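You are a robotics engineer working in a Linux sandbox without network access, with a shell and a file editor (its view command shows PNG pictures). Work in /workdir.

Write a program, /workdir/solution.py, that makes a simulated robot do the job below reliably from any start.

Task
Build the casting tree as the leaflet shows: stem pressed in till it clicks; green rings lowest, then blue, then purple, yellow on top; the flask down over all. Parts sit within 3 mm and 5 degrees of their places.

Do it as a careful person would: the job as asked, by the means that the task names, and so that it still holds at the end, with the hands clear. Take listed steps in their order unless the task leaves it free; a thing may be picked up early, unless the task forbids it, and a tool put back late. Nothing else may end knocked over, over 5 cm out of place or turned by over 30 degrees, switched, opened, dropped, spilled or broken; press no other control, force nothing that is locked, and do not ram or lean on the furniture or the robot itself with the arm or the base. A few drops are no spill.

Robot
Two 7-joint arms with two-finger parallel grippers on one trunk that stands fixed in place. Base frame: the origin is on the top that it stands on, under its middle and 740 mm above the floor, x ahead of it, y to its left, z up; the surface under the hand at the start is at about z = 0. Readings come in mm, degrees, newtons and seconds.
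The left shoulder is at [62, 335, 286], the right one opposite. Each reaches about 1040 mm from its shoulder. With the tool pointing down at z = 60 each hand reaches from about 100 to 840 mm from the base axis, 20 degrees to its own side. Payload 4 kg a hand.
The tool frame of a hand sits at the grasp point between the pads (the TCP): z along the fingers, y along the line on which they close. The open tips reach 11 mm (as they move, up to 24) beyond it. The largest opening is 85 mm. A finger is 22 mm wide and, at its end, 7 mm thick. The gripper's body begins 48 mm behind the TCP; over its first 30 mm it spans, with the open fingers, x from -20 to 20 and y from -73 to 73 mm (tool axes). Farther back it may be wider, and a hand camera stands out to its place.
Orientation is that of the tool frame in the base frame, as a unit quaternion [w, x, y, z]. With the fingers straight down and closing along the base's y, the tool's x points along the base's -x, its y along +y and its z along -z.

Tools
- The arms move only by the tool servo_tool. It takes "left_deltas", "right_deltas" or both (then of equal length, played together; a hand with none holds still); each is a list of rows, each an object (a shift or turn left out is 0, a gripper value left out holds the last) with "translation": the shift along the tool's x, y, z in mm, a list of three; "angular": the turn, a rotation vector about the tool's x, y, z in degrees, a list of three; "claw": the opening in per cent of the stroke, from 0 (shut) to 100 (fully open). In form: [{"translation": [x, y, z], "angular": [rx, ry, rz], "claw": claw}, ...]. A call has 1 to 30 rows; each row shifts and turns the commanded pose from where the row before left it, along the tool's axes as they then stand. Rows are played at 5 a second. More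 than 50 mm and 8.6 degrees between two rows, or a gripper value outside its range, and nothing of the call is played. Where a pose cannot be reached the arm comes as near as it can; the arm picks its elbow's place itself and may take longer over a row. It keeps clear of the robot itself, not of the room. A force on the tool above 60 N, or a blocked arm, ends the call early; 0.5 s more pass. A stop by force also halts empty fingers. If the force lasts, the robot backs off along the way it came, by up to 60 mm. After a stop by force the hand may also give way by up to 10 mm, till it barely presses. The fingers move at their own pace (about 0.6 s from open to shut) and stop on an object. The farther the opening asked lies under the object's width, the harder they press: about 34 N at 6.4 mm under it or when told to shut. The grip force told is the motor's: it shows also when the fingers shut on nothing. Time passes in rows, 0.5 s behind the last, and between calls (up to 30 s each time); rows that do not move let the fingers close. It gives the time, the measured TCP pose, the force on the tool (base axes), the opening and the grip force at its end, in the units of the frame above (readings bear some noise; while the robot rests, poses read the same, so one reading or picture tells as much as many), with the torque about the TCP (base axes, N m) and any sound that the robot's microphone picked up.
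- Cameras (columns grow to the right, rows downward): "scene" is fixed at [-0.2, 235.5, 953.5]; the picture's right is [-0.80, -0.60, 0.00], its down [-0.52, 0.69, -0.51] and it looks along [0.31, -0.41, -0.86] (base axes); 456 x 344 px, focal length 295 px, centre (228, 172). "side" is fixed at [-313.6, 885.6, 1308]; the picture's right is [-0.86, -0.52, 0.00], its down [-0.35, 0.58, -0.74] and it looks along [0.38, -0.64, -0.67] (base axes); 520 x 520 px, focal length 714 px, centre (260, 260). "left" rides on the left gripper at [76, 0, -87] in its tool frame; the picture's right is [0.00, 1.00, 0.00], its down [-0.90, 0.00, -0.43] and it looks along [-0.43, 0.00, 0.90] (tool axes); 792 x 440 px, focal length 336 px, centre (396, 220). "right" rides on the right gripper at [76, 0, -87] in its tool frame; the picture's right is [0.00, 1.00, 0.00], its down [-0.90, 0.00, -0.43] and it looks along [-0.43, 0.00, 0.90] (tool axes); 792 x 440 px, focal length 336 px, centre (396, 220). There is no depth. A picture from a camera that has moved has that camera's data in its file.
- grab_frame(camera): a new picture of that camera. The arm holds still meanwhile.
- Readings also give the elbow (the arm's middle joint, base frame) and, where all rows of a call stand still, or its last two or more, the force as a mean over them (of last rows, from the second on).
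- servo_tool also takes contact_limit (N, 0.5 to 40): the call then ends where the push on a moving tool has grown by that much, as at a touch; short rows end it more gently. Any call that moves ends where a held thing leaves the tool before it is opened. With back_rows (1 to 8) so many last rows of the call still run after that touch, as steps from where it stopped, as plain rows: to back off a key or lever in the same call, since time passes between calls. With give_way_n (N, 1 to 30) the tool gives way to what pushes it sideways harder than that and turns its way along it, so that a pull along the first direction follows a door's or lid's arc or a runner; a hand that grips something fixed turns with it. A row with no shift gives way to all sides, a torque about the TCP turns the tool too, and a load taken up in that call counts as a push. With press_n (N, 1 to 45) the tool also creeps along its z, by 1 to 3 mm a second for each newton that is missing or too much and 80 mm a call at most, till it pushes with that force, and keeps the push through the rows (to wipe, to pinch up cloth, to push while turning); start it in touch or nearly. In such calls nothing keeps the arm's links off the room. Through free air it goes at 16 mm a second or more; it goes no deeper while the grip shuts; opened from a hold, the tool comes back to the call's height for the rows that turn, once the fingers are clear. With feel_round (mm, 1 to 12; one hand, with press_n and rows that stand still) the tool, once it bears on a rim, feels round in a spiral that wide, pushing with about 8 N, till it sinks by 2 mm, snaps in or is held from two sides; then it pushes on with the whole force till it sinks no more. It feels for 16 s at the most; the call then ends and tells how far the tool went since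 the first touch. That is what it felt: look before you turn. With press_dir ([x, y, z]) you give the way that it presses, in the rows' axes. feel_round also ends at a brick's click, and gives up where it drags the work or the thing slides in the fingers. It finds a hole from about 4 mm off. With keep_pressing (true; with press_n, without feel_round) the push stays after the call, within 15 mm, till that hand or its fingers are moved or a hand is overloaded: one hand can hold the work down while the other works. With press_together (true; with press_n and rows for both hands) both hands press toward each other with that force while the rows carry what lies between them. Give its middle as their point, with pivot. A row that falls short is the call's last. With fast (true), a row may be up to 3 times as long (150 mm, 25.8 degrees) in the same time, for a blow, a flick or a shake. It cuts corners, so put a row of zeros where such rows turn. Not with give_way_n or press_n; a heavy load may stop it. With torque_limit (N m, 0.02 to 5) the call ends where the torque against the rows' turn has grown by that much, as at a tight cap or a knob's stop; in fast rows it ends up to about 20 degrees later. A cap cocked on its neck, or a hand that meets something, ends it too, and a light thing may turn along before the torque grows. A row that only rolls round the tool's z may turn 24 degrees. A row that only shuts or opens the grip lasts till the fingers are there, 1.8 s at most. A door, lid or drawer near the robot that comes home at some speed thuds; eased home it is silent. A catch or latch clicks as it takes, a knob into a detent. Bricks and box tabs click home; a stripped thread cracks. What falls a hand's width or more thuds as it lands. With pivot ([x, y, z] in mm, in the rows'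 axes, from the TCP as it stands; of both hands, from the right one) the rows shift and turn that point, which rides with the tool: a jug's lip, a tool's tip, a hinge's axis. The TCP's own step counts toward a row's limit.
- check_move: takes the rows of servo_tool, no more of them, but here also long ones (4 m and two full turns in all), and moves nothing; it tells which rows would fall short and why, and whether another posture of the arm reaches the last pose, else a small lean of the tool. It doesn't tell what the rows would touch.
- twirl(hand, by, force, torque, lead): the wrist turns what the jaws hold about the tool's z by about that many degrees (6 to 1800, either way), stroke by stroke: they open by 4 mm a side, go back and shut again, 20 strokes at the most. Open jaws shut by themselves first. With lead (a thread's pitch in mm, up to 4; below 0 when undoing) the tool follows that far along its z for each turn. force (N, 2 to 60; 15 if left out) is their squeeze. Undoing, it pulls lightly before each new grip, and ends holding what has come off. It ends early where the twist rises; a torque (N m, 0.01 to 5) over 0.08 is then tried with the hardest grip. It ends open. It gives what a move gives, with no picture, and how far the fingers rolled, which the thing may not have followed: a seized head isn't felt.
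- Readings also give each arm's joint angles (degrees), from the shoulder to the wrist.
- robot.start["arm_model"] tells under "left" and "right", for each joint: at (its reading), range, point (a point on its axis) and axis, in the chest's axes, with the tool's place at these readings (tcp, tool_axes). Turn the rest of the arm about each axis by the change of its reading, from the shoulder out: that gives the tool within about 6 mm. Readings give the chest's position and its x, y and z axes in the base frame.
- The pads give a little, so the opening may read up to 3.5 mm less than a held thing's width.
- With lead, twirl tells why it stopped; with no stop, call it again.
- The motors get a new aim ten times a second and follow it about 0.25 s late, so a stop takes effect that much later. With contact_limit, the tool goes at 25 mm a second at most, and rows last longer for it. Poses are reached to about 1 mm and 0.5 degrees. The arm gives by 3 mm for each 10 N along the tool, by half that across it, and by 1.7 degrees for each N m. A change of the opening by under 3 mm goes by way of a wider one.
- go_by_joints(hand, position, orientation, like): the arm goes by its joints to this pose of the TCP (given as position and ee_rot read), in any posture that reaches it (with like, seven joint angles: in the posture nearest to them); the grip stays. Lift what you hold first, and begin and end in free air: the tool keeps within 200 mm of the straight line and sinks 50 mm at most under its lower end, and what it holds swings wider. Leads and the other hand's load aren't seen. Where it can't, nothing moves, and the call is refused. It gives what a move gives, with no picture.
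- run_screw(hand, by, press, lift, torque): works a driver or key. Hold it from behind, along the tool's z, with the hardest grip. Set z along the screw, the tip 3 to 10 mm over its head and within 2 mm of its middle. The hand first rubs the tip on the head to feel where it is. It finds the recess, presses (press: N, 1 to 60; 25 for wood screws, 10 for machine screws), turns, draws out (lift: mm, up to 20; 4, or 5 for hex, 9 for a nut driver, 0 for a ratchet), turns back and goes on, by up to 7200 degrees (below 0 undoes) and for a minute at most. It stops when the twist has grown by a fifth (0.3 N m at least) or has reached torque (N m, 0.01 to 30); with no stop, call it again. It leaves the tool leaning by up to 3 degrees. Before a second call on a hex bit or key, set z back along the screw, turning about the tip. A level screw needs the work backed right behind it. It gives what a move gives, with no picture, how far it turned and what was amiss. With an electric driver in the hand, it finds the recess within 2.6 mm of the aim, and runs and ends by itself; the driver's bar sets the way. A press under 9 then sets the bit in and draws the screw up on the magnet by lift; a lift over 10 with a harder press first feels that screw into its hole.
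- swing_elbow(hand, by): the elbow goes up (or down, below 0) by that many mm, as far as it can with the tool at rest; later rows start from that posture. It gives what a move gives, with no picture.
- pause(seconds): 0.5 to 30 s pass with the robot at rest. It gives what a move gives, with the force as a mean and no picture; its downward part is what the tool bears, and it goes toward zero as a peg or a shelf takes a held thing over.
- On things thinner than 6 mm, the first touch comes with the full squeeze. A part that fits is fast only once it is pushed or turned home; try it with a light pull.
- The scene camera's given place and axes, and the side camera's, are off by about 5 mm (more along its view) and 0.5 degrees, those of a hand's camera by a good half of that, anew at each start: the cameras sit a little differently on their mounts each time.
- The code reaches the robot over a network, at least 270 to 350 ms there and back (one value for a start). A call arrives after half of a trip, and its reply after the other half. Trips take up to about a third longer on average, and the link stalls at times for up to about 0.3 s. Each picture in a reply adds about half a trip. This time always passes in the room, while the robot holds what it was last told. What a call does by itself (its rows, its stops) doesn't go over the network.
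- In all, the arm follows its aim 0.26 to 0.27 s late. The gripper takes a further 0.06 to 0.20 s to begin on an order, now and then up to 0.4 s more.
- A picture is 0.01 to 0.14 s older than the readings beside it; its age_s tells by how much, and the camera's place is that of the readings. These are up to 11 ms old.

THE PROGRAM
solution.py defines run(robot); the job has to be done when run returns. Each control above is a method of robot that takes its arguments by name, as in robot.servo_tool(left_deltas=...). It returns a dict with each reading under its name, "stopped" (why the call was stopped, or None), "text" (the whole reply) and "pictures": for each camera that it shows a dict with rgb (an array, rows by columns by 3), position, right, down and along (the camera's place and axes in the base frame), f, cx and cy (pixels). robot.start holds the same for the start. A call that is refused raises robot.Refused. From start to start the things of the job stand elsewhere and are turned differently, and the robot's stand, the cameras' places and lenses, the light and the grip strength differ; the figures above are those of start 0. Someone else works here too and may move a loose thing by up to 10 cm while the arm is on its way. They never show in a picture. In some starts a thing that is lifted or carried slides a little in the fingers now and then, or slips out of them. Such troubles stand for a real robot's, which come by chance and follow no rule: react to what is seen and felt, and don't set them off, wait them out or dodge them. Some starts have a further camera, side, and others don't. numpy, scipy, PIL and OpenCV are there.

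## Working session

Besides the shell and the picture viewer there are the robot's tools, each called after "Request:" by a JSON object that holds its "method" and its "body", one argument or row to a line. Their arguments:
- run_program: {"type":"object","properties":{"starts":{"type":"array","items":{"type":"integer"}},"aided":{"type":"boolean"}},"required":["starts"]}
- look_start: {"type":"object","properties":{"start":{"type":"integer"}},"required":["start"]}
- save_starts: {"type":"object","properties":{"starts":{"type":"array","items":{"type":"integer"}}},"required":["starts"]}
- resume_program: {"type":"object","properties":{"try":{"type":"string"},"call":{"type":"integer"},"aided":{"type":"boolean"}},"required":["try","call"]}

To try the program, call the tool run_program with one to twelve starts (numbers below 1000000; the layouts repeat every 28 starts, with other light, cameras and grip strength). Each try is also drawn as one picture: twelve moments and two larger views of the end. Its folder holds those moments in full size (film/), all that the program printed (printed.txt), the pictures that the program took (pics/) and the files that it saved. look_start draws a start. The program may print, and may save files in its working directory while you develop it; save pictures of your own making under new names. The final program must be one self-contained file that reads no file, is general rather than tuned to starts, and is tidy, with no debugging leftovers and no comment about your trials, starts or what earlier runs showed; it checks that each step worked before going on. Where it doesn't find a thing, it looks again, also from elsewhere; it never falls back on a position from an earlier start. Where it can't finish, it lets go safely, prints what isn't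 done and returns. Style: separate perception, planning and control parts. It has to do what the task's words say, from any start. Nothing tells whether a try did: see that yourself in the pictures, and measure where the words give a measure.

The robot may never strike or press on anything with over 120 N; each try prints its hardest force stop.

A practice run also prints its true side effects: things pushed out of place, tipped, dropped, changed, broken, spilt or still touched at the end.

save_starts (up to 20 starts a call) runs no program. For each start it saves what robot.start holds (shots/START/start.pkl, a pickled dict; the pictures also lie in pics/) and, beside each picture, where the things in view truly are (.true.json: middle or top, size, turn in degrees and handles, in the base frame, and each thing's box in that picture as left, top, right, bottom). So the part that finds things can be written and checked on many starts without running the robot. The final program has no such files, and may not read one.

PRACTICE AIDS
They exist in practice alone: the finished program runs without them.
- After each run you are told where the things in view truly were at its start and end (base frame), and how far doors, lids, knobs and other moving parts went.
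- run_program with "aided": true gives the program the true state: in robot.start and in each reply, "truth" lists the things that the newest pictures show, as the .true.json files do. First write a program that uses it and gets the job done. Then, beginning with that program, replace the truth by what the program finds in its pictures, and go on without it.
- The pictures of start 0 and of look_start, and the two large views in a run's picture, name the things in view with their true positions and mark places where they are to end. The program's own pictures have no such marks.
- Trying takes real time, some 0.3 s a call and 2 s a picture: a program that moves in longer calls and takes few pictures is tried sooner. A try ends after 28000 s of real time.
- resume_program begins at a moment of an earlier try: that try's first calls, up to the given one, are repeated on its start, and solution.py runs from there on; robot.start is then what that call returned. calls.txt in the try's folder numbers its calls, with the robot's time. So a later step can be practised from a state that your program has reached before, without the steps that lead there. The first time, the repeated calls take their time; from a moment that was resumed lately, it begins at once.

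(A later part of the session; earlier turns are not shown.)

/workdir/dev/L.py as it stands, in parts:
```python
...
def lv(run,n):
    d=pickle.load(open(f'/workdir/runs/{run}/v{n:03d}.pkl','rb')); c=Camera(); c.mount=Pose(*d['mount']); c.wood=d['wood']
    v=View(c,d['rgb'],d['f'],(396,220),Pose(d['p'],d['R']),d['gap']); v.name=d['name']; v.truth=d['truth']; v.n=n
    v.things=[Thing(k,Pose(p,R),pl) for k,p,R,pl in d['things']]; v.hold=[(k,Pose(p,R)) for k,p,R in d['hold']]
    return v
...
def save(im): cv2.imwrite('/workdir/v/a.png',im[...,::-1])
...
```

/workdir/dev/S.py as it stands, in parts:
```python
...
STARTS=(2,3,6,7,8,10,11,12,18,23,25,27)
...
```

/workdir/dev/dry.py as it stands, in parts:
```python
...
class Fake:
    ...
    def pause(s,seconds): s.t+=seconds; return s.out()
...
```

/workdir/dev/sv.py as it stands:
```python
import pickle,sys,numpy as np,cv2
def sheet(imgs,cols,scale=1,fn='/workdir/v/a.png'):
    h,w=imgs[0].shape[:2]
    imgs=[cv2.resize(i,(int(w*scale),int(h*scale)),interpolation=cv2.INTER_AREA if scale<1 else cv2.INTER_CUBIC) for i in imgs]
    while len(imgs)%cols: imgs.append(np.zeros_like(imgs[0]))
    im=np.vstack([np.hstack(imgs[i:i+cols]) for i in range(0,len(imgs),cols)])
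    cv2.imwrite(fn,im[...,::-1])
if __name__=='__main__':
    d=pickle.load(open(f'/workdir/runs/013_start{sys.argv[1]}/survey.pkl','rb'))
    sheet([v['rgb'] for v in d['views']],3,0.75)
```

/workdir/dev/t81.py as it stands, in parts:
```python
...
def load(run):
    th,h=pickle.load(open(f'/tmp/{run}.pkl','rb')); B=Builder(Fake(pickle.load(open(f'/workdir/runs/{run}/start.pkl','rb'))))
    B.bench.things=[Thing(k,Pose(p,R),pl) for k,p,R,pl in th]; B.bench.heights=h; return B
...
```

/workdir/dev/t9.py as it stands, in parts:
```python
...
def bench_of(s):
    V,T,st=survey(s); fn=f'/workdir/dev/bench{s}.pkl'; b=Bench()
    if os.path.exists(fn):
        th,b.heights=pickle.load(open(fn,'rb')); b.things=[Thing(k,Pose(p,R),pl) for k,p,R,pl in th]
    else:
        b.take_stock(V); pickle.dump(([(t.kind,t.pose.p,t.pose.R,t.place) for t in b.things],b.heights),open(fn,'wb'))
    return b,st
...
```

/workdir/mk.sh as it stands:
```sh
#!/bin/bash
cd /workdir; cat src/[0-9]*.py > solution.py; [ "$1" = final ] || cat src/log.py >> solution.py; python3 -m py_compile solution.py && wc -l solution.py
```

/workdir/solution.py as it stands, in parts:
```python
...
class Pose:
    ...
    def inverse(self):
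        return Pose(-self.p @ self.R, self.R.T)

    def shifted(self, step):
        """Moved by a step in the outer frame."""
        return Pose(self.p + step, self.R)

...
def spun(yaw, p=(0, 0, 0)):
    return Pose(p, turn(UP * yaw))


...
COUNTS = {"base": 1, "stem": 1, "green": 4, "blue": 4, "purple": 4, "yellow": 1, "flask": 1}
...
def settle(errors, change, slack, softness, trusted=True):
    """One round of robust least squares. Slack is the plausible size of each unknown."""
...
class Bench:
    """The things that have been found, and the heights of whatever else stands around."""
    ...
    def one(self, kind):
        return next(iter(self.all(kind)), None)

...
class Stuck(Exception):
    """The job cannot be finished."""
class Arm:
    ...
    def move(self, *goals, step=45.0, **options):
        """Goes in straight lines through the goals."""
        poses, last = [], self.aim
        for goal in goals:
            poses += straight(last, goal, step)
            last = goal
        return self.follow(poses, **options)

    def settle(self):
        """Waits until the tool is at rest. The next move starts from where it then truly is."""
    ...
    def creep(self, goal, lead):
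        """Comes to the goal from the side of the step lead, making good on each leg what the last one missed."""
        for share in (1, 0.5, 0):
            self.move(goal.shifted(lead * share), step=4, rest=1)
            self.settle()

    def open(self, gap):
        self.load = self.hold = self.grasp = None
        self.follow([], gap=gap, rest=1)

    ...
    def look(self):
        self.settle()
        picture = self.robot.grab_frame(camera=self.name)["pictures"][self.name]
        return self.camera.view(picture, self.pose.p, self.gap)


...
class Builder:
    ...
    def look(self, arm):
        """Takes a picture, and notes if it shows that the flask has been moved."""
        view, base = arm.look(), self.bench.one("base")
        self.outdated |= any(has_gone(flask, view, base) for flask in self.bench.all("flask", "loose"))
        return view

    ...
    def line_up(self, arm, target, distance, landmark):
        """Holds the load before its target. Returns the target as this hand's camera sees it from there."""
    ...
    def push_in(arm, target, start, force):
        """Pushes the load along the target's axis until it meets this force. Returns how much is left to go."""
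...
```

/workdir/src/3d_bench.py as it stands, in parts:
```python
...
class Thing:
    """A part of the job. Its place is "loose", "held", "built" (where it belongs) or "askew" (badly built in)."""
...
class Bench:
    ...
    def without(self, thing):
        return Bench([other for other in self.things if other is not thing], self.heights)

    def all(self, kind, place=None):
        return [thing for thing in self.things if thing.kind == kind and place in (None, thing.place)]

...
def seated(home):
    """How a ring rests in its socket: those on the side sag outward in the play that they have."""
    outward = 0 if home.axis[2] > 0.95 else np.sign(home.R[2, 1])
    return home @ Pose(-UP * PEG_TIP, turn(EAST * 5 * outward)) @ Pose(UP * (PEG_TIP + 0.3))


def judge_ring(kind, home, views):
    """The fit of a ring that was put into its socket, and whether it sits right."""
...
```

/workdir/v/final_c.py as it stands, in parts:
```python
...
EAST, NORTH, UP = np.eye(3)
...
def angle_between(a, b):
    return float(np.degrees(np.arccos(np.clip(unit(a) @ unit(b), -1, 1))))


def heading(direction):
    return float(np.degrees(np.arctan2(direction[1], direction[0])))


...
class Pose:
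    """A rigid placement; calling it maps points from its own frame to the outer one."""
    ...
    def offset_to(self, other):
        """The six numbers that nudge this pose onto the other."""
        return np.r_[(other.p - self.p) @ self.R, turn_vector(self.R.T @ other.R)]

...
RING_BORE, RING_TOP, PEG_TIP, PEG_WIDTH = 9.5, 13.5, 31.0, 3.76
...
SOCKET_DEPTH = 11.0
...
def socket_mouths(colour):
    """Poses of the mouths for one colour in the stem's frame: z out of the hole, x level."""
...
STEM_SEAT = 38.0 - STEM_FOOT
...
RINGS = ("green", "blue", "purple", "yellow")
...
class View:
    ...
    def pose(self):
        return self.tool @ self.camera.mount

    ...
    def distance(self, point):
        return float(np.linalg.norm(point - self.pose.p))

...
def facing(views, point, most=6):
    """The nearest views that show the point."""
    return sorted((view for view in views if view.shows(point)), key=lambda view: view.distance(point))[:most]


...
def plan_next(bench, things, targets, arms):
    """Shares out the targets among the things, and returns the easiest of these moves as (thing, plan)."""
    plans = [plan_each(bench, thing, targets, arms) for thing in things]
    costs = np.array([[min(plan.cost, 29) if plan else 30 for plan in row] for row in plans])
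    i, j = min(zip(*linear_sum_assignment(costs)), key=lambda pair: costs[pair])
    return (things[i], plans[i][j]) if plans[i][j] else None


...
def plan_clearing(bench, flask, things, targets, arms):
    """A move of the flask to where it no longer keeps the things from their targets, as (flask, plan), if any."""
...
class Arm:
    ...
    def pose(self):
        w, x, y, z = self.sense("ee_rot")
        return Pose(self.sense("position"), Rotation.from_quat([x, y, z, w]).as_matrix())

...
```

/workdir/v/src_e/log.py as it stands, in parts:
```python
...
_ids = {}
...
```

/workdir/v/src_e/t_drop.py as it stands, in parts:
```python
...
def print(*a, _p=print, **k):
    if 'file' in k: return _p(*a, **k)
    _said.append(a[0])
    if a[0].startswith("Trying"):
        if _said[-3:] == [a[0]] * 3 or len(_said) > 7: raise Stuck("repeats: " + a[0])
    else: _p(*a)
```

```bash
cd /workdir; cat > src/t_drift.py <<'E'

# ---- experiment: what makes seated blue rings turn
_homes = homes
def homes(bench, kind):
    found = _homes(bench, kind)
    if kind == "blue":
        found = [(p @ spun(3.0), c) for p, c in found]
    return found
Builder.check_rings = lambda *a: None
COUNTS_ = dict(COUNTS)
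_undone = Bench.undone
Bench.undone = lambda b: [k for k in _undone(b) if k != "green"]
def _yaws(b, arm, tag):
    arm.look(); T = _ids['truth']; s = [t for t in T if t['name'] == 'wax stem'][0]
    ys = sorted((round(np.degrees(np.arctan2(t['centre'][1] - s['centre'][1], t['centre'][0] - s['centre'][0])) / 90) % 4, (t['yaw'] - s['yaw'] + 45) % 90 - 45)
                for t in T if t['name'] == 'plain band pattern' and t['centre'][2] > 100)
    print(f"{arm.reading['time']:7.1f} {tag:22s}", ' '.join(f"{a}:{y:+.0f}" for a, y in ys))
_ins = Builder.insert_ring
def _insert(b, arm, home):
    if arm.load.kind == "blue":
        _ins(b, arm, home); return _yaws(b, arm, "blue in")
    def out():
        arm.move(arm.aim.shifted(home.axis * 18), step=4); arm.settle()
    def short(hold=0, left=2.0):
        t = b.line_up(arm, home, 26, b.bench.one("stem")); tool = t @ arm.hold.inverse()
        arm.creep(tool.shifted(t.axis * 14), t.axis * 6); arm.move(tool.shifted(t.axis * left), step=1.3, rest=1)
        f = arm.force
        if hold: arm.robot.pause(seconds=hold)
        out(); return f.round(1)
    def full(hold=0):
        t = b.line_up(arm, home, 26, b.bench.one("stem")); left = b.push_in(arm, t, 14, 5); f = arm.force
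        if hold: arm.robot.pause(seconds=hold)
        out(); return round(left, 1), f.round(1)
    _yaws(b, arm, "before")
    for _ in range(3): print(short()); _yaws(b, arm, "short")
    print(short(20)); _yaws(b, arm, "short, held 20 s")
    for _ in range(3): print(full()); _yaws(b, arm, "full")
    print(full(20)); _yaws(b, arm, "full, held 20 s")
    _ins(b, arm, home); _yaws(b, arm, "purple in")
    raise Stuck("experiment over")
Builder.insert_ring = _insert
E
./mk.sh; cat src/t_drift.py >> solution.py
```

```text
2077 solution.py
```

Request:
{"method": "run_program", "body": {
  "starts": [7,3],
  "aided": true
}}

```text
start 7: the program ran to its end; ended at 863 s after 497 calls; force stops 0; side effects: none; picture: runs/029_start7/film.png
truly, at the start (base frame, mm): signet ring pattern middle [225.0, 191.0, 26.0], turned -83.0 degrees; signet ring pattern middle [234.0, 150.0, 26.0], turned -75.0 degrees; signet ring pattern middle [243.0, 109.0, 26.0], turned -87.0 degrees; plain band pattern middle [261.0, 242.0, 25.0], turned -71.0 degrees; plain band pattern middle [270.0, 201.0, 25.0], turned -83.0 degrees; plain band pattern middle [279.0, 160.0, 25.0], turned -75.0 degrees; plain band pattern middle [288.0, 119.0, 25.0], turned -87.0 degrees; claw ring pattern middle [215.0, -159.0, 26.0], turned -77.0 degrees; claw ring pattern middle [219.0, -200.0, 26.0], turned -89.0 degrees; claw ring pattern middle [224.0, -242.0, 26.0], turned -81.0 degrees; claw ring pattern middle [229.0, -284.0, 26.0], turned -93.0 degrees; crest ring pattern middle [42.0, -136.0, 4.0], turned -105.0 degrees; casting flask middle [385.0, -258.0, 76.0], turned 157.0 degrees; wax stem middle [387.0, -40.0, 58.0], turned 176.0 degrees; casting tree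 leaflet middle [546.0, 133.0, 133.0], turned -91.0 degrees; thumb nut middle [434.0, 465.0, 8.0], turned 90.0 degrees
truly, at the end (base frame, mm): signet ring pattern middle [217.0, 232.0, 26.0], turned -70.0 degrees; signet ring pattern middle [226.0, 191.0, 26.0], turned -82.0 degrees; signet ring pattern middle [235.0, 150.0, 26.0], turned -74.0 degrees; signet ring pattern middle [244.0, 109.0, 26.0], turned -86.0 degrees; plain band pattern middle [299.0, 24.0, 112.0], turned -170.0 degrees; plain band pattern middle [323.0, 0.0, 112.0], turned 101.0 degrees; plain band pattern middle [299.0, -23.0, 112.0], turned 11.0 degrees; plain band pattern middle [275.0, 0.0, 112.0], turned -79.0 degrees; claw ring pattern middle [282.0, 17.0, 140.0], turned -135.0 degrees; claw ring pattern middle [219.0, -200.0, 26.0], turned -89.0 degrees; claw ring pattern middle [224.0, -242.0, 26.0], turned -81.0 degrees; claw ring pattern middle [229.0, -284.0, 26.0], turned -93.0 degrees; crest ring pattern middle [42.0, -136.0, 4.0], turned -105.0 degrees; casting flask middle [385.0, -258.0, 76.0], turned 157.0 degrees; wax stem middle [299.0, 0.0, 96.0], turned 90.0 degrees; mailer left lid wing middle [330.0, -600.0, 2.0], turned to 0.0 degrees (shut 90.0, open 0.0)
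truly, parts that move: mailer left lid wing turns from 90 (shut) to 0 (open) degrees: 0 at the start, 0 to 0 on the way, 0 at the end
  336.6 blue in                2:+2
  409.0 blue in                1:+2 2:+3
  479.7 blue in                1:+2 2:+6 3:+2
  553.7 blue in                0:+3 1:+2 2:+8 3:+2
  614.2 before                 0:+3 1:+2 2:+8 3:+2
[-0.9  2.4 -2. ]
  635.5 short                  0:+4 1:+3 2:+10 3:+3
[-0.9  1.  -0.5]
  656.7 short                  0:+4 1:+3 2:+10 3:+3
[0.6 0.  0.1]
  678.3 short                  0:+10 1:+4 2:+11 3:+4
[-2.1 -0.9  0.1]
  719.1 short, held 20 s       0:+11 1:+4 2:+11 3:+5
(-0.5, array([-0.4, -0.1,  0.2]))
  741.2 full                   0:+11 1:+5 2:+11 3:+6
(-0.6, array([-0.3,  0.7,  0.2]))
  764.2 full                   0:+11 1:+7 2:+11 3:+8
(-0.6, array([-2.9,  1.2,  2.5]))
  785.4 full                   0:+11 1:+8 2:+11 3:+9
(-0.5, array([-0.3,  0. ,  0.3]))
  829.8 full, held 20 s        0:+11 1:+9 2:+11 3:+10
  855.3 purple in              0:+11 1:+10 2:+11 3:+11
Not finished, as experiment over. Still to be built in: purple, yellow, flask.

start 3: the program ran to its end; ended at 813 s after 466 calls; force stops 0; side effects: none; picture: runs/029_start3/film.png
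truly, at the start (base frame, mm): signet ring pattern middle [231.0, 238.0, 26.0], turned -108.0 degrees; signet ring pattern middle [213.0, 200.0, 26.0], turned -120.0 degrees; signet ring pattern middle [195.0, 162.0, 26.0], turned -112.0 degrees; signet ring pattern middle [177.0, 124.0, 26.0], turned -124.0 degrees; plain band pattern middle [272.0, 218.0, 25.0], turned -108.0 degrees; plain band pattern middle [236.0, 142.0, 25.0], turned -112.0 degrees; crest ring pattern middle [597.0, -273.0, 4.0], turned -22.0 degrees; casting flask middle [415.0, -383.0, 76.0], turned 22.0 degrees; wax stem middle [313.0, 27.0, 58.0], turned -44.0 degrees; stem rest middle [419.0, 100.0, 9.0], turned -90.0 degrees; thumb nut middle [484.0, 415.0, 8.0], turned 90.0 degrees; casting tree leaflet middle [603.0, -12.0, 133.0], turned -92.0 degrees; window frame middle [389.0, 395.0, 6.0], turned -90.0 degrees; thumb nut middle [484.0, 490.0, 8.0], turned 90.0 degrees; drilled block middle [225.0, 171.0, 8.0], turned -115.0 degrees; window frame middle [269.0, 395.0, 6.0], turned -90.0 degrees
truly, at the end (base frame, mm): signet ring pattern middle [231.0, 238.0, 26.0], turned -108.0 degrees; signet ring pattern middle [213.0, 200.0, 26.0], turned -120.0 degrees; signet ring pattern middle [195.0, 162.0, 26.0], turned -112.0 degrees; signet ring pattern middle [177.0, 124.0, 26.0], turned -124.0 degrees; plain band pattern middle [349.0, -26.0, 112.0], turned -169.0 degrees; plain band pattern middle [349.0, -74.0, 112.0], turned 12.0 degrees; plain band pattern middle [325.0, -50.0, 112.0], turned -78.0 degrees; plain band pattern middle [373.0, -50.0, 112.0], turned 102.0 degrees; claw ring pattern middle [332.0, -67.0, 140.0], turned -45.0 degrees; claw ring pattern middle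 [198.0, -162.0, 26.0], turned -108.0 degrees; claw ring pattern middle [189.0, -203.0, 26.0], turned -100.0 degrees; claw ring pattern middle [179.0, -244.0, 26.0], turned -112.0 degrees; crest ring pattern middle [597.0, -273.0, 4.0], turned -22.0 degrees; casting flask middle [415.0, -383.0, 76.0], turned 22.0 degrees; wax stem middle [349.0, -50.0, 96.0], turned -179.0 degrees; green case middle [359.0, -555.0, 13.0], turned -87.0 degrees
truly, parts that move: mailer left back ear turns from 90 (shut) to 0 (open) degrees: 0 at the start, 0 to 0 on the way, 0 at the end; mailer left lid wing turns from 90 (shut) to 0 (open) degrees: 0 at the start, 0 to 0 on the way, 0 at the end; mailer left side turns from 90 (shut) to 0 (open) degrees: 0 at the start, 0 to 0 on the way, 0 at the end
  305.8 blue in                1:+2
  379.0 blue in                0:+2 1:+2
  454.4 blue in                0:+3 1:+3 3:+3
  524.8 blue in                0:+3 1:+10 2:+2 3:+6
  570.3 before                 0:+3 1:+10 2:+2 3:+6
[ 0.4 -2.2 -1. ]
  590.1 short                  0:+4 1:+10 2:+3 3:+9
[ 0.2  0.2 -0.7]
  609.8 short                  0:+5 1:+10 2:+4 3:+10
[ 0.1 -0.1 -1.1]
  630.0 short                  0:+6 1:+10 2:+4 3:+10
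[ 0.7 -2.2 -0.7]
  670.7 short, held 20 s       0:+7 1:+10 2:+5 3:+10
(0.0, array([-0.5,  0.5,  4.5]))
  691.6 full                   0:+9 1:+10 2:+6 3:+10
(0.1, array([-0.3, -0.6,  0.2]))
  716.4 full                   0:+11 1:+10 2:+7 3:+10
(0.0, array([-0.1, -0.8,  0. ]))
  738.5 full                   0:+11 1:+10 2:+8 3:+10
(0.1, array([-0.6, -0.5, -0.2]))
  781.4 full, held 20 s        0:+11 1:+10 2:+11 3:+11
  805.4 purple in              0:+11 1:+10 2:+11 3:+11
Not finished, as experiment over. Still to be built in: purple, yellow, flask.
```

```bash
cd /workdir; python3 - <<'E'
s=open('src/t_drift.py').read()
s=s[:s.index("    def out():")].replace("spun(3.0)","spun(2.0)")
s+='''    def lined():
        t = b.line_up(arm, home, 26, b.bench.one("stem")); return t, t @ arm.hold.inverse()
    def slide(step, out_step):
        t, tool = lined(); arm.creep(tool.shifted(t.axis * 14), t.axis * 6)
        arm.move(tool.shifted(t.axis * 1.5), step=step, rest=0)
        arm.move(tool.shifted(t.axis * 20), step=out_step, rest=1); arm.settle()
    def hover():
        t, tool = lined(); arm.creep(tool.shifted(t.axis * 13.5), t.axis * 6); arm.robot.pause(seconds=4)
        arm.move(tool.shifted(t.axis * 20), step=4); arm.settle()
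    def tap():
        t, tool = lined(); tool = tool.shifted(t.R[:, 0] * 3); arm.creep(tool.shifted(t.axis * 14), t.axis * 6)
        arm.move(tool.shifted(t.axis * 10.0), step=0.5, rest=1); arm.move(tool.shifted(t.axis * 20), step=4); arm.settle()
    kinds = dict(slow=lambda: slide(0.35, 0.35), usual=lambda: slide(1.3, 1.3), fast=lambda: slide(6.5, 9.5), hover=hover, tap=tap)
    rng = np.random.default_rng(int(arm.reading["time"] * 10))
    _yaws(b, arm, "before")
    for name in [*rng.permutation(list(kinds)), *rng.permutation(list(kinds))]:
        kinds[name](); _yaws(b, arm, name)
    _ins(b, arm, home)
    raise Stuck("experiment over")
Builder.insert_ring = _insert
'''
open('src/t_drift.py','w').write(s)
E
./mk.sh; cat src/t_drift.py >> solution.py; python3 -m py_compile solution.py
```

```text
2077 solution.py
```

Request:
{"method": "run_program", "body": {
  "starts": [7,3,35,31],
  "aided": true
}}

```text
start 7: the program ran to its end; ended at 901 s after 529 calls; force stops 0; side effects: none; picture: runs/030_start7/film.png
truly, at the start (base frame, mm): signet ring pattern middle [225.0, 191.0, 26.0], turned -83.0 degrees; signet ring pattern middle [234.0, 150.0, 26.0], turned -75.0 degrees; signet ring pattern middle [243.0, 109.0, 26.0], turned -87.0 degrees; plain band pattern middle [261.0, 242.0, 25.0], turned -71.0 degrees; plain band pattern middle [270.0, 201.0, 25.0], turned -83.0 degrees; plain band pattern middle [279.0, 160.0, 25.0], turned -75.0 degrees; plain band pattern middle [288.0, 119.0, 25.0], turned -87.0 degrees; claw ring pattern middle [215.0, -159.0, 26.0], turned -77.0 degrees; claw ring pattern middle [219.0, -200.0, 26.0], turned -89.0 degrees; claw ring pattern middle [224.0, -242.0, 26.0], turned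 -81.0 degrees; claw ring pattern middle [229.0, -284.0, 26.0], turned -93.0 degrees; crest ring pattern middle [42.0, -136.0, 4.0], turned -105.0 degrees; casting flask middle [385.0, -258.0, 76.0], turned 157.0 degrees; wax stem middle [387.0, -40.0, 58.0], turned 176.0 degrees; casting tree leaflet middle [546.0, 133.0, 133.0], turned -91.0 degrees; thumb nut middle [434.0, 465.0, 8.0], turned 90.0 degrees
truly, at the end (base frame, mm): signet ring pattern middle [234.0, 150.0, 26.0], turned -75.0 degrees; signet ring pattern middle [243.0, 109.0, 26.0], turned -87.0 degrees; plain band pattern middle [299.0, -23.0, 112.0], turned 11.0 degrees; plain band pattern middle [323.0, 0.0, 112.0], turned 101.0 degrees; plain band pattern middle [299.0, 24.0, 113.0], turned -175.0 degrees; plain band pattern middle [275.0, 0.0, 112.0], turned -79.0 degrees; claw ring pattern middle [282.0, 17.0, 140.0], turned -134.0 degrees; claw ring pattern middle [219.0, -200.0, 26.0], turned -89.0 degrees; claw ring pattern middle [224.0, -242.0, 26.0], turned -81.0 degrees; claw ring pattern middle [229.0, -284.0, 26.0], turned -93.0 degrees; crest ring pattern middle [42.0, -136.0, 4.0], turned -105.0 degrees; casting flask middle [385.0, -258.0, 76.0], turned 157.0 degrees; wax stem middle [299.0, 0.0, 96.0], turned 90.0 degrees; mailer left lid wing middle [330.0, -600.0, 2.0], turned to 0.0 degrees (shut 90.0, open 0.0); window frame middle [339.0, 445.0, 6.0], turned -90.0 degrees; green case middle [309.0, -505.0, 13.0], turned -87.0 degrees
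truly, parts that move: mailer left lid wing turns from 90 (shut) to 0 (open) degrees: 0 at the start, 0 to 0 on the way, 0 at the end
  320.1 blue in                2:+1
  393.6 blue in                2:+1 3:+3
  485.2 blue in                0:+2 2:+2 3:+3
  562.7 blue in                0:+3 1:+2 2:+3 3:+3
  619.4 before                 0:+3 1:+2 2:+3 3:+3
  641.3 usual                  0:+5 1:+2 2:+5 3:+4
  665.4 hover                  0:+5 1:+2 2:+5 3:+4
  703.0 slow                   0:+7 1:+3 2:+8 3:+5
  722.4 tap                    0:+7 1:+3 2:+8 3:+5
  742.7 fast                   0:+9 1:+3 2:+10 3:+6
  761.7 fast                   0:+11 1:+3 2:+10 3:+6
  782.8 tap                    0:+11 1:+3 2:+10 3:+6
  820.9 slow                   0:+11 1:+4 2:+11 3:+8
  843.6 hover                  0:+11 1:+4 2:+11 3:+8
  867.0 usual                  0:+11 1:+5 2:+11 3:+9
Not finished, as experiment over. Still to be built in: purple, yellow, flask.

start 3: the program ran to its end; ended at 881 s after 531 calls; force stops 0; side effects: none; picture: runs/030_start3/film.png
truly, at the start (base frame, mm): signet ring pattern middle [231.0, 238.0, 26.0], turned -108.0 degrees; signet ring pattern middle [213.0, 200.0, 26.0], turned -120.0 degrees; signet ring pattern middle [195.0, 162.0, 26.0], turned -112.0 degrees; signet ring pattern middle [177.0, 124.0, 26.0], turned -124.0 degrees; plain band pattern middle [272.0, 218.0, 25.0], turned -108.0 degrees; plain band pattern middle [236.0, 142.0, 25.0], turned -112.0 degrees; crest ring pattern middle [597.0, -273.0, 4.0], turned -22.0 degrees; casting flask middle [415.0, -383.0, 76.0], turned 22.0 degrees; wax stem middle [313.0, 27.0, 58.0], turned -44.0 degrees; stem rest middle [419.0, 100.0, 9.0], turned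 -90.0 degrees; thumb nut middle [484.0, 415.0, 8.0], turned 90.0 degrees; casting tree leaflet middle [603.0, -12.0, 133.0], turned -92.0 degrees; window frame middle [389.0, 395.0, 6.0], turned -90.0 degrees; thumb nut middle [484.0, 490.0, 8.0], turned 90.0 degrees; drilled block middle [225.0, 171.0, 8.0], turned -115.0 degrees; window frame middle [269.0, 395.0, 6.0], turned -90.0 degrees
truly, at the end (base frame, mm): signet ring pattern middle [231.0, 238.0, 26.0], turned -108.0 degrees; signet ring pattern middle [213.0, 200.0, 26.0], turned -120.0 degrees; signet ring pattern middle [195.0, 162.0, 26.0], turned -112.0 degrees; signet ring pattern middle [177.0, 124.0, 26.0], turned -124.0 degrees; plain band pattern middle [349.0, -26.0, 112.0], turned -170.0 degrees; plain band pattern middle [349.0, -74.0, 112.0], turned 10.0 degrees; plain band pattern middle [326.0, -50.0, 112.0], turned -82.0 degrees; plain band pattern middle [372.0, -50.0, 112.0], turned 97.0 degrees; claw ring pattern middle [332.0, -33.0, 140.0], turned -135.0 degrees; claw ring pattern middle [198.0, -162.0, 26.0], turned -108.0 degrees; claw ring pattern middle [189.0, -203.0, 26.0], turned -100.0 degrees; claw ring pattern middle [179.0, -244.0, 26.0], turned -112.0 degrees; crest ring pattern middle [597.0, -273.0, 4.0], turned -22.0 degrees; casting flask middle [415.0, -383.0, 76.0], turned 22.0 degrees; wax stem middle [349.0, -50.0, 96.0], turned 0.0 degrees; green case middle [359.0, -555.0, 13.0], turned -87.0 degrees
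truly, parts that move: mailer left back ear turns from 90 (shut) to 0 (open) degrees: 0 at the start, 0 to 0 on the way, 0 at the end; mailer left lid wing turns from 90 (shut) to 0 (open) degrees: 0 at the start, 0 to 0 on the way, 0 at the end; mailer left side turns from 90 (shut) to 0 (open) degrees: 0 at the start, 0 to 0 on the way, 0 at the end
  339.8 blue in                0:+1
  412.1 blue in                0:+1 1:+2
  484.6 blue in                0:+1 1:+1 3:+2
  556.5 blue in                0:+2 1:+2 2:+1 3:+2
  602.6 before                 0:+2 1:+2 2:+1 3:+2
  639.0 slow                   0:+3 1:+5 2:+2 3:+6
  658.2 tap                    0:+3 1:+5 2:+2 3:+6
  681.9 hover                  0:+3 1:+5 2:+2 3:+6
  704.8 usual                  0:+3 1:+10 2:+3 3:+10
  722.0 fast                   0:+4 1:+10 2:+3 3:+10
  746.2 usual                  0:+5 1:+10 2:+5 3:+10
  766.4 tap                    0:+5 1:+10 2:+5 3:+10
  803.0 slow                   0:+5 1:+10 2:+5 3:+10
  825.4 hover                  0:+5 1:+10 2:+5 3:+10
  842.7 fast                   0:+6 1:+10 2:+7 3:+10
Not finished, as experiment over. Still to be built in: purple, yellow, flask.

start 35: the program ran to its end; ended at 842 s after 497 calls; force stops 0; side effects: none; picture: runs/030_start35/film.png
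truly, at the start (base frame, mm): signet ring pattern middle [216.0, 232.0, 26.0], turned -71.0 degrees; signet ring pattern middle [225.0, 191.0, 26.0], turned -83.0 degrees; signet ring pattern middle [234.0, 150.0, 26.0], turned -75.0 degrees; signet ring pattern middle [243.0, 109.0, 26.0], turned -87.0 degrees; plain band pattern middle [261.0, 242.0, 25.0], turned -71.0 degrees; plain band pattern middle [270.0, 201.0, 25.0], turned -83.0 degrees; plain band pattern middle [279.0, 160.0, 25.0], turned -75.0 degrees; plain band pattern middle [288.0, 119.0, 25.0], turned -87.0 degrees; claw ring pattern middle [219.0, -200.0, 26.0], turned -89.0 degrees; claw ring pattern middle [224.0, -242.0, 26.0], turned -81.0 degrees; claw ring pattern middle [229.0, -284.0, 26.0], turned -93.0 degrees; crest ring pattern middle [42.0, -136.0, 4.0], turned -105.0 degrees; casting flask middle [385.0, -258.0, 76.0], turned 157.0 degrees; wax stem middle [387.0, -40.0, 58.0], turned 176.0 degrees; casting tree leaflet middle [546.0, 133.0, 133.0], turned -91.0 degrees; stem rest middle [369.0, 150.0, 9.0], turned -90.0 degrees
truly, at the end (base frame, mm): signet ring pattern middle [216.0, 232.0, 26.0], turned -71.0 degrees; signet ring pattern middle [225.0, 191.0, 26.0], turned -83.0 degrees; signet ring pattern middle [234.0, 150.0, 26.0], turned -75.0 degrees; signet ring pattern middle [243.0, 109.0, 26.0], turned -87.0 degrees; plain band pattern middle [299.0, -23.0, 112.0], turned 6.0 degrees; plain band pattern middle [323.0, 0.0, 112.0], turned 101.0 degrees; plain band pattern middle [299.0, 24.0, 112.0], turned -174.0 degrees; plain band pattern middle [275.0, 0.0, 112.0], turned -79.0 degrees; claw ring pattern middle [229.0, -284.0, 26.0], turned -93.0 degrees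; crest ring pattern middle [42.0, -136.0, 4.0], turned -105.0 degrees; casting flask middle [385.0, -258.0, 76.0], turned 157.0 degrees; wax stem middle [299.0, 0.0, 96.0], turned 90.0 degrees; window frame middle [339.0, 445.0, 6.0], turned -90.0 degrees; mailer left lid wing middle [330.0, -600.0, 2.0], turned to 0.0 degrees (shut 90.0, open 0.0); green case middle [309.0, -505.0, 13.0], turned -87.0 degrees; mailer leaflet middle [558.0, -705.0, 133.0], turned -90.0 degrees
truly, parts that move: mailer left lid wing turns from 90 (shut) to 0 (open) degrees: 0 at the start, 0 to 0 on the way, 0 at the end
  286.6 blue in                2:+1
  362.4 blue in                2:+2 3:+2
  441.0 blue in                0:+2 2:+2 3:+2
  514.5 blue in                0:+3 1:+2 2:+2 3:+2
  573.3 before                 0:+3 1:+2 2:+2 3:+2
  595.0 usual                  0:+4 1:+2 2:+2 3:+3
  631.0 slow                   0:+5 1:+3 2:+2 3:+3
  651.2 fast                   0:+7 1:+3 2:+3 3:+3
  671.5 tap                    0:+7 1:+3 2:+4 3:+3
  692.5 hover                  0:+7 1:+3 2:+4 3:+3
  728.6 slow                   0:+11 1:+4 2:+9 3:+4
  749.6 hover                  0:+11 1:+4 2:+9 3:+4
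  769.6 fast                   0:+11 1:+5 2:+10 3:+5
  790.9 usual                  0:+10 1:+5 2:+10 3:+6
  810.0 tap                    0:+10 1:+5 2:+10 3:+6
Not finished, as experiment over. Still to be built in: purple, yellow, flask.

start 31: the program ran to its end; ended at 858 s after 508 calls; force stops 0; side effects: none; picture: runs/030_start31/film.png
truly, at the start (base frame, mm): signet ring pattern middle [231.0, 238.0, 26.0], turned -108.0 degrees; signet ring pattern middle [213.0, 200.0, 26.0], turned -120.0 degrees; signet ring pattern middle [195.0, 162.0, 26.0], turned -112.0 degrees; signet ring pattern middle [177.0, 124.0, 26.0], turned -124.0 degrees; plain band pattern middle [272.0, 218.0, 25.0], turned -108.0 degrees; plain band pattern middle [254.0, 180.0, 25.0], turned -120.0 degrees; plain band pattern middle [236.0, 142.0, 25.0], turned -112.0 degrees; plain band pattern middle [219.0, 104.0, 25.0], turned -124.0 degrees; claw ring pattern middle [208.0, -121.0, 26.0], turned -96.0 degrees; claw ring pattern middle [198.0, -162.0, 26.0], turned -108.0 degrees; claw ring pattern middle [189.0, -203.0, 26.0], turned -100.0 degrees; claw ring pattern middle [179.0, -244.0, 26.0], turned -112.0 degrees; crest ring pattern middle [597.0, -273.0, 4.0], turned -22.0 degrees; casting flask middle [415.0, -383.0, 76.0], turned 22.0 degrees; wax stem middle [313.0, 27.0, 58.0], turned -44.0 degrees; casting tree leaflet middle [603.0, -12.0, 133.0], turned -92.0 degrees
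truly, at the end (base frame, mm): signet ring pattern middle [231.0, 237.0, 26.0], turned -109.0 degrees; signet ring pattern middle [213.0, 199.0, 26.0], turned -121.0 degrees; signet ring pattern middle [195.0, 161.0, 26.0], turned -113.0 degrees; signet ring pattern middle [177.0, 123.0, 26.0], turned -125.0 degrees; plain band pattern middle [349.0, -26.0, 112.0], turned -168.0 degrees; plain band pattern middle [326.0, -51.0, 112.0], turned -83.0 degrees; plain band pattern middle [349.0, -74.0, 112.0], turned 12.0 degrees; plain band pattern middle [372.0, -50.0, 113.0], turned 96.0 degrees; claw ring pattern middle [366.0, -32.0, 140.0], turned 136.0 degrees; claw ring pattern middle [199.0, -162.0, 26.0], turned -108.0 degrees; claw ring pattern middle [189.0, -203.0, 26.0], turned -100.0 degrees; claw ring pattern middle [179.0, -243.0, 26.0], turned -112.0 degrees; crest ring pattern middle [597.0, -273.0, 4.0], turned -22.0 degrees; casting flask middle [415.0, -383.0, 76.0], turned 22.0 degrees; wax stem middle [349.0, -50.0, 96.0], turned -179.0 degrees; green case middle [359.0, -555.0, 13.0], turned -87.0 degrees
  311.2 blue in                1:+0
  386.3 blue in                0:+1 1:+1
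  457.4 blue in                0:+1 1:+2 2:+2
  528.8 blue in                0:+2 1:+3 2:+2 3:+1
  588.5 before                 0:+2 1:+3 2:+2 3:+1
  624.6 slow                   0:+2 1:+4 2:+3 3:+3
  645.7 hover                  0:+2 1:+4 2:+3 3:+3
  664.2 fast                   0:+2 1:+4 2:+3 3:+4
  688.4 usual                  0:+3 1:+6 2:+4 3:+6
  706.8 tap                    0:+3 1:+6 2:+4 3:+6
  727.6 hover                  0:+3 1:+6 2:+4 3:+6
  745.9 fast                   0:+3 1:+7 2:+5 3:+9
  767.2 usual                  0:+4 1:+11 2:+5 3:+11
  803.1 slow                   0:+4 1:+10 2:+6 3:+10
  822.1 tap                    0:+4 1:+10 2:+6 3:+11
Not finished, as experiment over. Still to be built in: purple, yellow, flask.
```

```bash
cd /workdir; cp v/final_c.py solution.py
```

```text
(no output)
```

```bash
cd /workdir/dev; export OMP_NUM_THREADS=1 OPENBLAS_NUM_THREADS=1; cat L.py | head -30; cat > t93.py <<'E'
"""spin estimates of the final check against the truth, for several choices of views"""
from L import *
import re
NM={'green':'signet ring pattern','blue':'plain band pattern','purple':'claw ring pattern'}
out=[]
for run in sorted(os.path.basename(r) for r in glob.glob('/workdir/runs/018_*')+glob.glob('/workdir/runs/02[1-6]_*')):
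    L=[l for l in open(f'/workdir/runs/{run}/log.txt') if ' judge ' in l]
    ns=[int(l.split('judge')[1].split()[0]) for l in L]
    finals=[n for n in sorted(set(ns)) if len({l.split('judge')[1].split()[1] for l,m in zip(L,ns) if m==n})==4]
    for n in finals[:2]:
        d=pickle.load(open(f'/workdir/runs/{run}/v{n:03d}.pkl','rb'))
        if not d.get('truth'): continue
        V=[lv(run,i) for i in range(n,n+4) if os.path.exists(f'/workdir/runs/{run}/v{i:03d}.pkl')]
        tree=[Pose(p,R) for k,p,R,pl in d['things'] if k=='stem'][0]
        V=[v for v in V if abs(v.distance(tree.p-UP*22)-200)<15]
        if len(V)<3: continue
        T=[t for v in V for t in v.truth]
        for k in('blue',):
            for m in socket_mouths(k):
                h=tree@m@Pose(UP*(PEG_TIP-SOCKET_DEPTH)); c=h(-UP*9)
                t=[t for t in T if t['name']==NM[k] and np.linalg.norm(t['centre']-c)<5]
                if not t: continue
                y=(t[0]['yaw']-heading(h.R[:,0])+90)%180-90; row=[y]
                for most in(4,3,1):
                    f,ok=judge_ring(k,h,facing(V,h.p,most) or V); o=min((seated(h).offset_to(f.pose@spun(y)) for y in(0,180)),key=lambda o:abs(o[5]))
                    row+=[o[5],(heading(f.pose.R[:,0])-heading(h.R[:,0])+90)%180-90,f.quality]
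                out.append(row)
A=np.array(out); np.save('spin.npy',A); print(len(A))
for j,name in enumerate(('4','3','1')):
    s,y,q=A[:,1+3*j:4+3*j].T; print(name,'slope spin/yaw %.2f'%(s@A[:,0]/(A[:,0]@A[:,0])),'yaw err sd %.2f max %.1f'%((y-A[:,0]).std(),abs(y-A[:,0]).max()),'q',np.percentile(q,[0,10,50]).round(2))
print(A[np.argsort(-abs(A[:,0]))[:16]].round(1))
E
timeout 570 python3 t93.py
```

```text
"""loads logged views of a run"""
from S import *
_cams={}
def lv(run,n):
    d=pickle.load(open(f'/workdir/runs/{run}/v{n:03d}.pkl','rb')); c=Camera(); c.mount=Pose(*d['mount']); c.wood=d['wood']
    v=View(c,d['rgb'],d['f'],(396,220),Pose(d['p'],d['R']),d['gap']); v.name=d['name']; v.truth=d['truth']; v.n=n
    v.things=[Thing(k,Pose(p,R),pl) for k,p,R,pl in d['things']]; v.hold=[(k,Pose(p,R)) for k,p,R in d['hold']]
    return v
def over(v,items,sc=2,crop=None):
    im=cv2.resize(v.rgb,None,fx=sc,fy=sc,interpolation=cv2.INTER_CUBIC)
    for k,pose,col in items:
        try: P,n=outline(SHAPES[k],pose,v,1.0)
        except Exception: continue
        for p in np.round((v.project(pose(P))+0.5)*sc-0.5).astype(int):
            if 0<=p[0]<im.shape[1] and 0<=p[1]<im.shape[0]: im[p[1],p[0]]=col
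    if crop: im=im[crop[1]*sc:crop[3]*sc,crop[0]*sc:crop[2]*sc]
    return im
def save(im): cv2.imwrite('/workdir/v/a.png',im[...,::-1])
def bench_at(run,v):
    fs=[f for f in sorted(glob.glob(f'/workdir/runs/{run}/bench*.pkl')) if int(f[-7:-4])<=v.n]
    return Bench(v.things,pickle.load(open(fs[-1],'rb'))[1])Traceback (most recent call last):
  File "/workdir/dev/t93.py", line 7, in <module>
    L=[l for l in open(f'/workdir/runs/{run}/log.txt') if ' judge ' in l]
                  ~~~~^^^^^^^^^^^^^^^^^^^^^^^^^^^^^^^^
FileNotFoundError: [Errno 2] No such file or directory: '/workdir/runs/023_start280/log.txt'
```

```bash
cd /workdir/dev; export OMP_NUM_THREADS=1 OPENBLAS_NUM_THREADS=1; sed -i "s/glob.glob('\/workdir\/runs\/02\[1-6\]_\*')/glob.glob('\/workdir\/runs\/02[12456]_*')/" t93.py; cat S.py | head -12; timeout 570 python3 t93.py
```

```text
"""loads the source parts and survey data"""
import glob,pickle,sys,time,os
import numpy as np
np.set_printoptions(suppress=True,precision=2,linewidth=170)
for _f in sorted(glob.glob('/workdir/src/[0-9]*.py')): exec(compile(open(_f).read(),_f,'exec'))
from sv import sheet
STARTS=(2,3,6,7,8,10,11,12,18,23,25,27)
def survey(s,cal=True):
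    d=pickle.load(open(f'/workdir/runs/013_start{s}/survey.pkl','rb')); cams={n:Camera() for n in('left','right')}; V=[]; T={}
    for v in d['views']:
        w=View(cams[v['name']],v['rgb'],v['f'],(396,220),Pose(v['p'],v['R']),v['gap']); w.name=v['name']; V.append(w)
        for t in v['truth']: T[(t['name'],tuple(np.round(np.array(t['centre'])/6)))]=t
180
4 slope spin/yaw 1.29 yaw err sd 0.72 max 3.1 q [0.26 0.3  0.38]
3 slope spin/yaw 1.30 yaw err sd 0.74 max 2.3 q [0.35 0.39 0.44]
1 slope spin/yaw 1.30 yaw err sd 0.71 max 2.1 q [0.89 0.92 0.94]
[[10.5 12.3  7.4  0.3 12.6  8.3  0.4 13.1  9.3  0.9]
 [10.5 14.1  8.8  0.4 13.9  8.3  0.4 14.6  8.8  0.9]
 [10.4 13.3  8.6  0.5 13.   8.2  0.5 13.5  9.5  0.9]
 [10.3 14.5  9.8  0.4 14.4  9.3  0.5 14.  10.   0.9]
 [10.3 13.6  8.9  0.4 14.1  9.5  0.4 13.5  9.2  0.9]
 [10.2 13.9  9.1  0.4 13.9  9.2  0.5 13.9  9.7  1. ]
 [ 9.3 13.   8.7  0.4 12.9  8.5  0.5 12.1  8.6  0.9]
 [ 7.9  9.6  6.3  0.4  9.7  5.6  0.4 10.2  6.8  0.9]
 [ 7.2  9.2  5.9  0.4  9.3  6.1  0.5  9.3  5.7  1. ]
 [-6.1 -7.7 -4.7  0.4 -8.  -5.4  0.4 -8.  -4.   0.9]
 [ 5.6  8.2  5.1  0.4  8.2  5.   0.5  8.3  5.3  1. ]
 [ 5.5  7.2  4.3  0.3  7.3  5.2  0.4  7.3  5.5  0.9]
 [ 5.   7.5  5.4  0.4  7.4  5.3  0.5  7.8  5.7  0.9]
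 [ 4.5  7.3  4.5  0.4  7.9  5.1  0.5  7.4  5.5  0.9]
 [-4.5 -5.1 -4.   0.3 -5.3 -4.   0.4 -4.9 -3.6  0.9]
 [-4.4 -5.  -4.1  0.4 -5.1 -3.4  0.4 -4.8 -4.3  0.9]]
```

```bash
cd /workdir/dev; export OMP_NUM_THREADS=1 OPENBLAS_NUM_THREADS=1; cat > t94.py <<'E'
from dry import *
for s in STARTS:
    b,st=bench_of(s); rb=Fake(st); B=Builder(rb); base=b.one('base').pose; tree=base@Pose(UP*STEM_SEAT)
    b.things=[t for t in b.things if t.kind in('base','flask')]+[Thing('stem',tree,'built')]
    for k in RINGS:
        for h,_ in homes(b,k):
            t=Thing(k,seated(h),'built'); t.home=h; b.things.append(t)
    row=[]
    for t in b.all('blue'):
        t.place='askew'; t.pose=t.pose@spun(5); c=plan_next(b,[t],homes(b.without(t),'blue'),B.arms); t.place='built'; t.pose=seated(t.home)
        row.append((round(heading(t.pose.p-tree.p)/90)%4*90,c and f"{c[1].arm.name[0]}{c[1].cost:.0f} lean{angle_between(c[1].grip.hold.axis,-UP):.0f}"))
    print(s,base.p[:2].round(),sorted(row,key=lambda r:r[0]))
E
tail -12 dry.py | cut -c1-200; timeout 560 python3 t94.py
```

```text
    S.judge_ring=lambda k,h,v:(Fit(h,1,0),True); S.has_gone=lambda f,v,b:False
    S.Arm.holds_load=True; S.ring_at=lambda k,pl,v,r:Fit(spun(heading(B.last.pose.axis)+90,np.r_[pl[:2],LYING[k][1]])@Pose(R=turn(EAST*LYING[k][0])),1,0)
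    ch=B.choose
    def choose(k):
        r=ch(k); B.last=r[0]; out.append(f"{r[0].kind[0]}{r[1].arm.name[0]}{r[1].cost:.0f}{'' if r[2] else '*'}"); return r
    B.choose=choose
    if hook: hook(B)
    try: B.build()
    except Stuck as e: print('STUCK',e)
    B.withdraw(); print(s,' '.join(out),'short',rb.short,'sim',round(rb.t),'cpu',round(time.time()-t0),flush=True)
if __name__=='__main__':
    for s in map(int,sys.argv[1:]): dry(s)
2 [ 350. -151.] [(0, 'r6 lean12'), (90, 'r6 lean12'), (180, 'l6 lean12'), (270, 'r7 lean12')]
3 [349. -50.] [(0, 'r6 lean12'), (90, 'l6 lean12'), (180, 'l6 lean12'), (270, 'r7 lean12')]
6 [349. -50.] [(0, 'r6 lean12'), (90, 'l6 lean12'), (180, 'l6 lean12'), (270, 'r7 lean12')]
7 [300.  -0.] [(0, 'r6 lean12'), (90, 'r6 lean12'), (180, 'r6 lean12'), (270, 'l6 lean12')]
8 [350. -50.] [(0, None), (90, 'l6 lean12'), (180, 'l6 lean12'), (270, None)]
10 [299.   0.] [(0, 'r6 lean12'), (90, 'r6 lean12'), (180, 'r6 lean12'), (270, 'l6 lean12')]
11 [349. -51.] [(0, 'r6 lean12'), (90, 'l6 lean12'), (180, 'l6 lean12'), (270, 'r7 lean12')]
12 [ 349. -149.] [(0, 'r6 lean12'), (90, 'r6 lean12'), (180, 'l6 lean12'), (270, 'r7 lean12')]
18 [249. -50.] [(0, 'l6 lean12'), (90, 'r6 lean12'), (180, 'l7 lean12'), (270, 'l7 lean12')]
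23 [299.   1.] [(0, 'r6 lean12'), (90, 'r6 lean12'), (180, 'r6 lean12'), (270, 'l6 lean12')]
25 [349. -51.] [(0, 'r6 lean12'), (90, 'l6 lean12'), (180, 'l6 lean12'), (270, 'r7 lean12')]
27 [349.  50.] [(0, 'l6 lean12'), (90, 'l7 lean12'), (180, 'r6 lean12'), (270, 'l6 lean12')]
```

```bash
cd /workdir/dev; export OMP_NUM_THREADS=1 OPENBLAS_NUM_THREADS=1; cat > t95.py <<'E'
from dry import *
b,st=bench_of(8); rb=Fake(st); B=Builder(rb); base=b.one('base').pose; tree=base@Pose(UP*STEM_SEAT)
b.things=[t for t in b.things if t.kind in('base','flask')]+[Thing('stem',tree,'built')]
print('flask',b.one('flask').pose.p)
for k in RINGS:
    for h,_ in homes(b,k):
        t=Thing(k,seated(h),'built'); t.home=h; b.things.append(t)
for t in b.all('blue'):
    t.place='askew'; t.pose=t.pose@spun(5); T=homes(b.without(t),'blue')
    c=plan_next(b,[t],T,B.arms); d=plan_next(b.without(b.one('flask')),[t],T,B.arms); e=None if c else plan_clearing(b,b.one('flask'),[t],T,B.arms)
    print(round(heading(t.pose.p-tree.p)),bool(c),bool(d),e and e[1].target.p)
    t.place='built'; t.pose=seated(t.home)
E
timeout 560 python3 t95.py
```

```text
flask [ 441.38 -127.96  151.75]
-89 False True [ 425. -300.  152.]
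0 False True [ 425. -300.  152.]
90 True True None
-179 True True None
```

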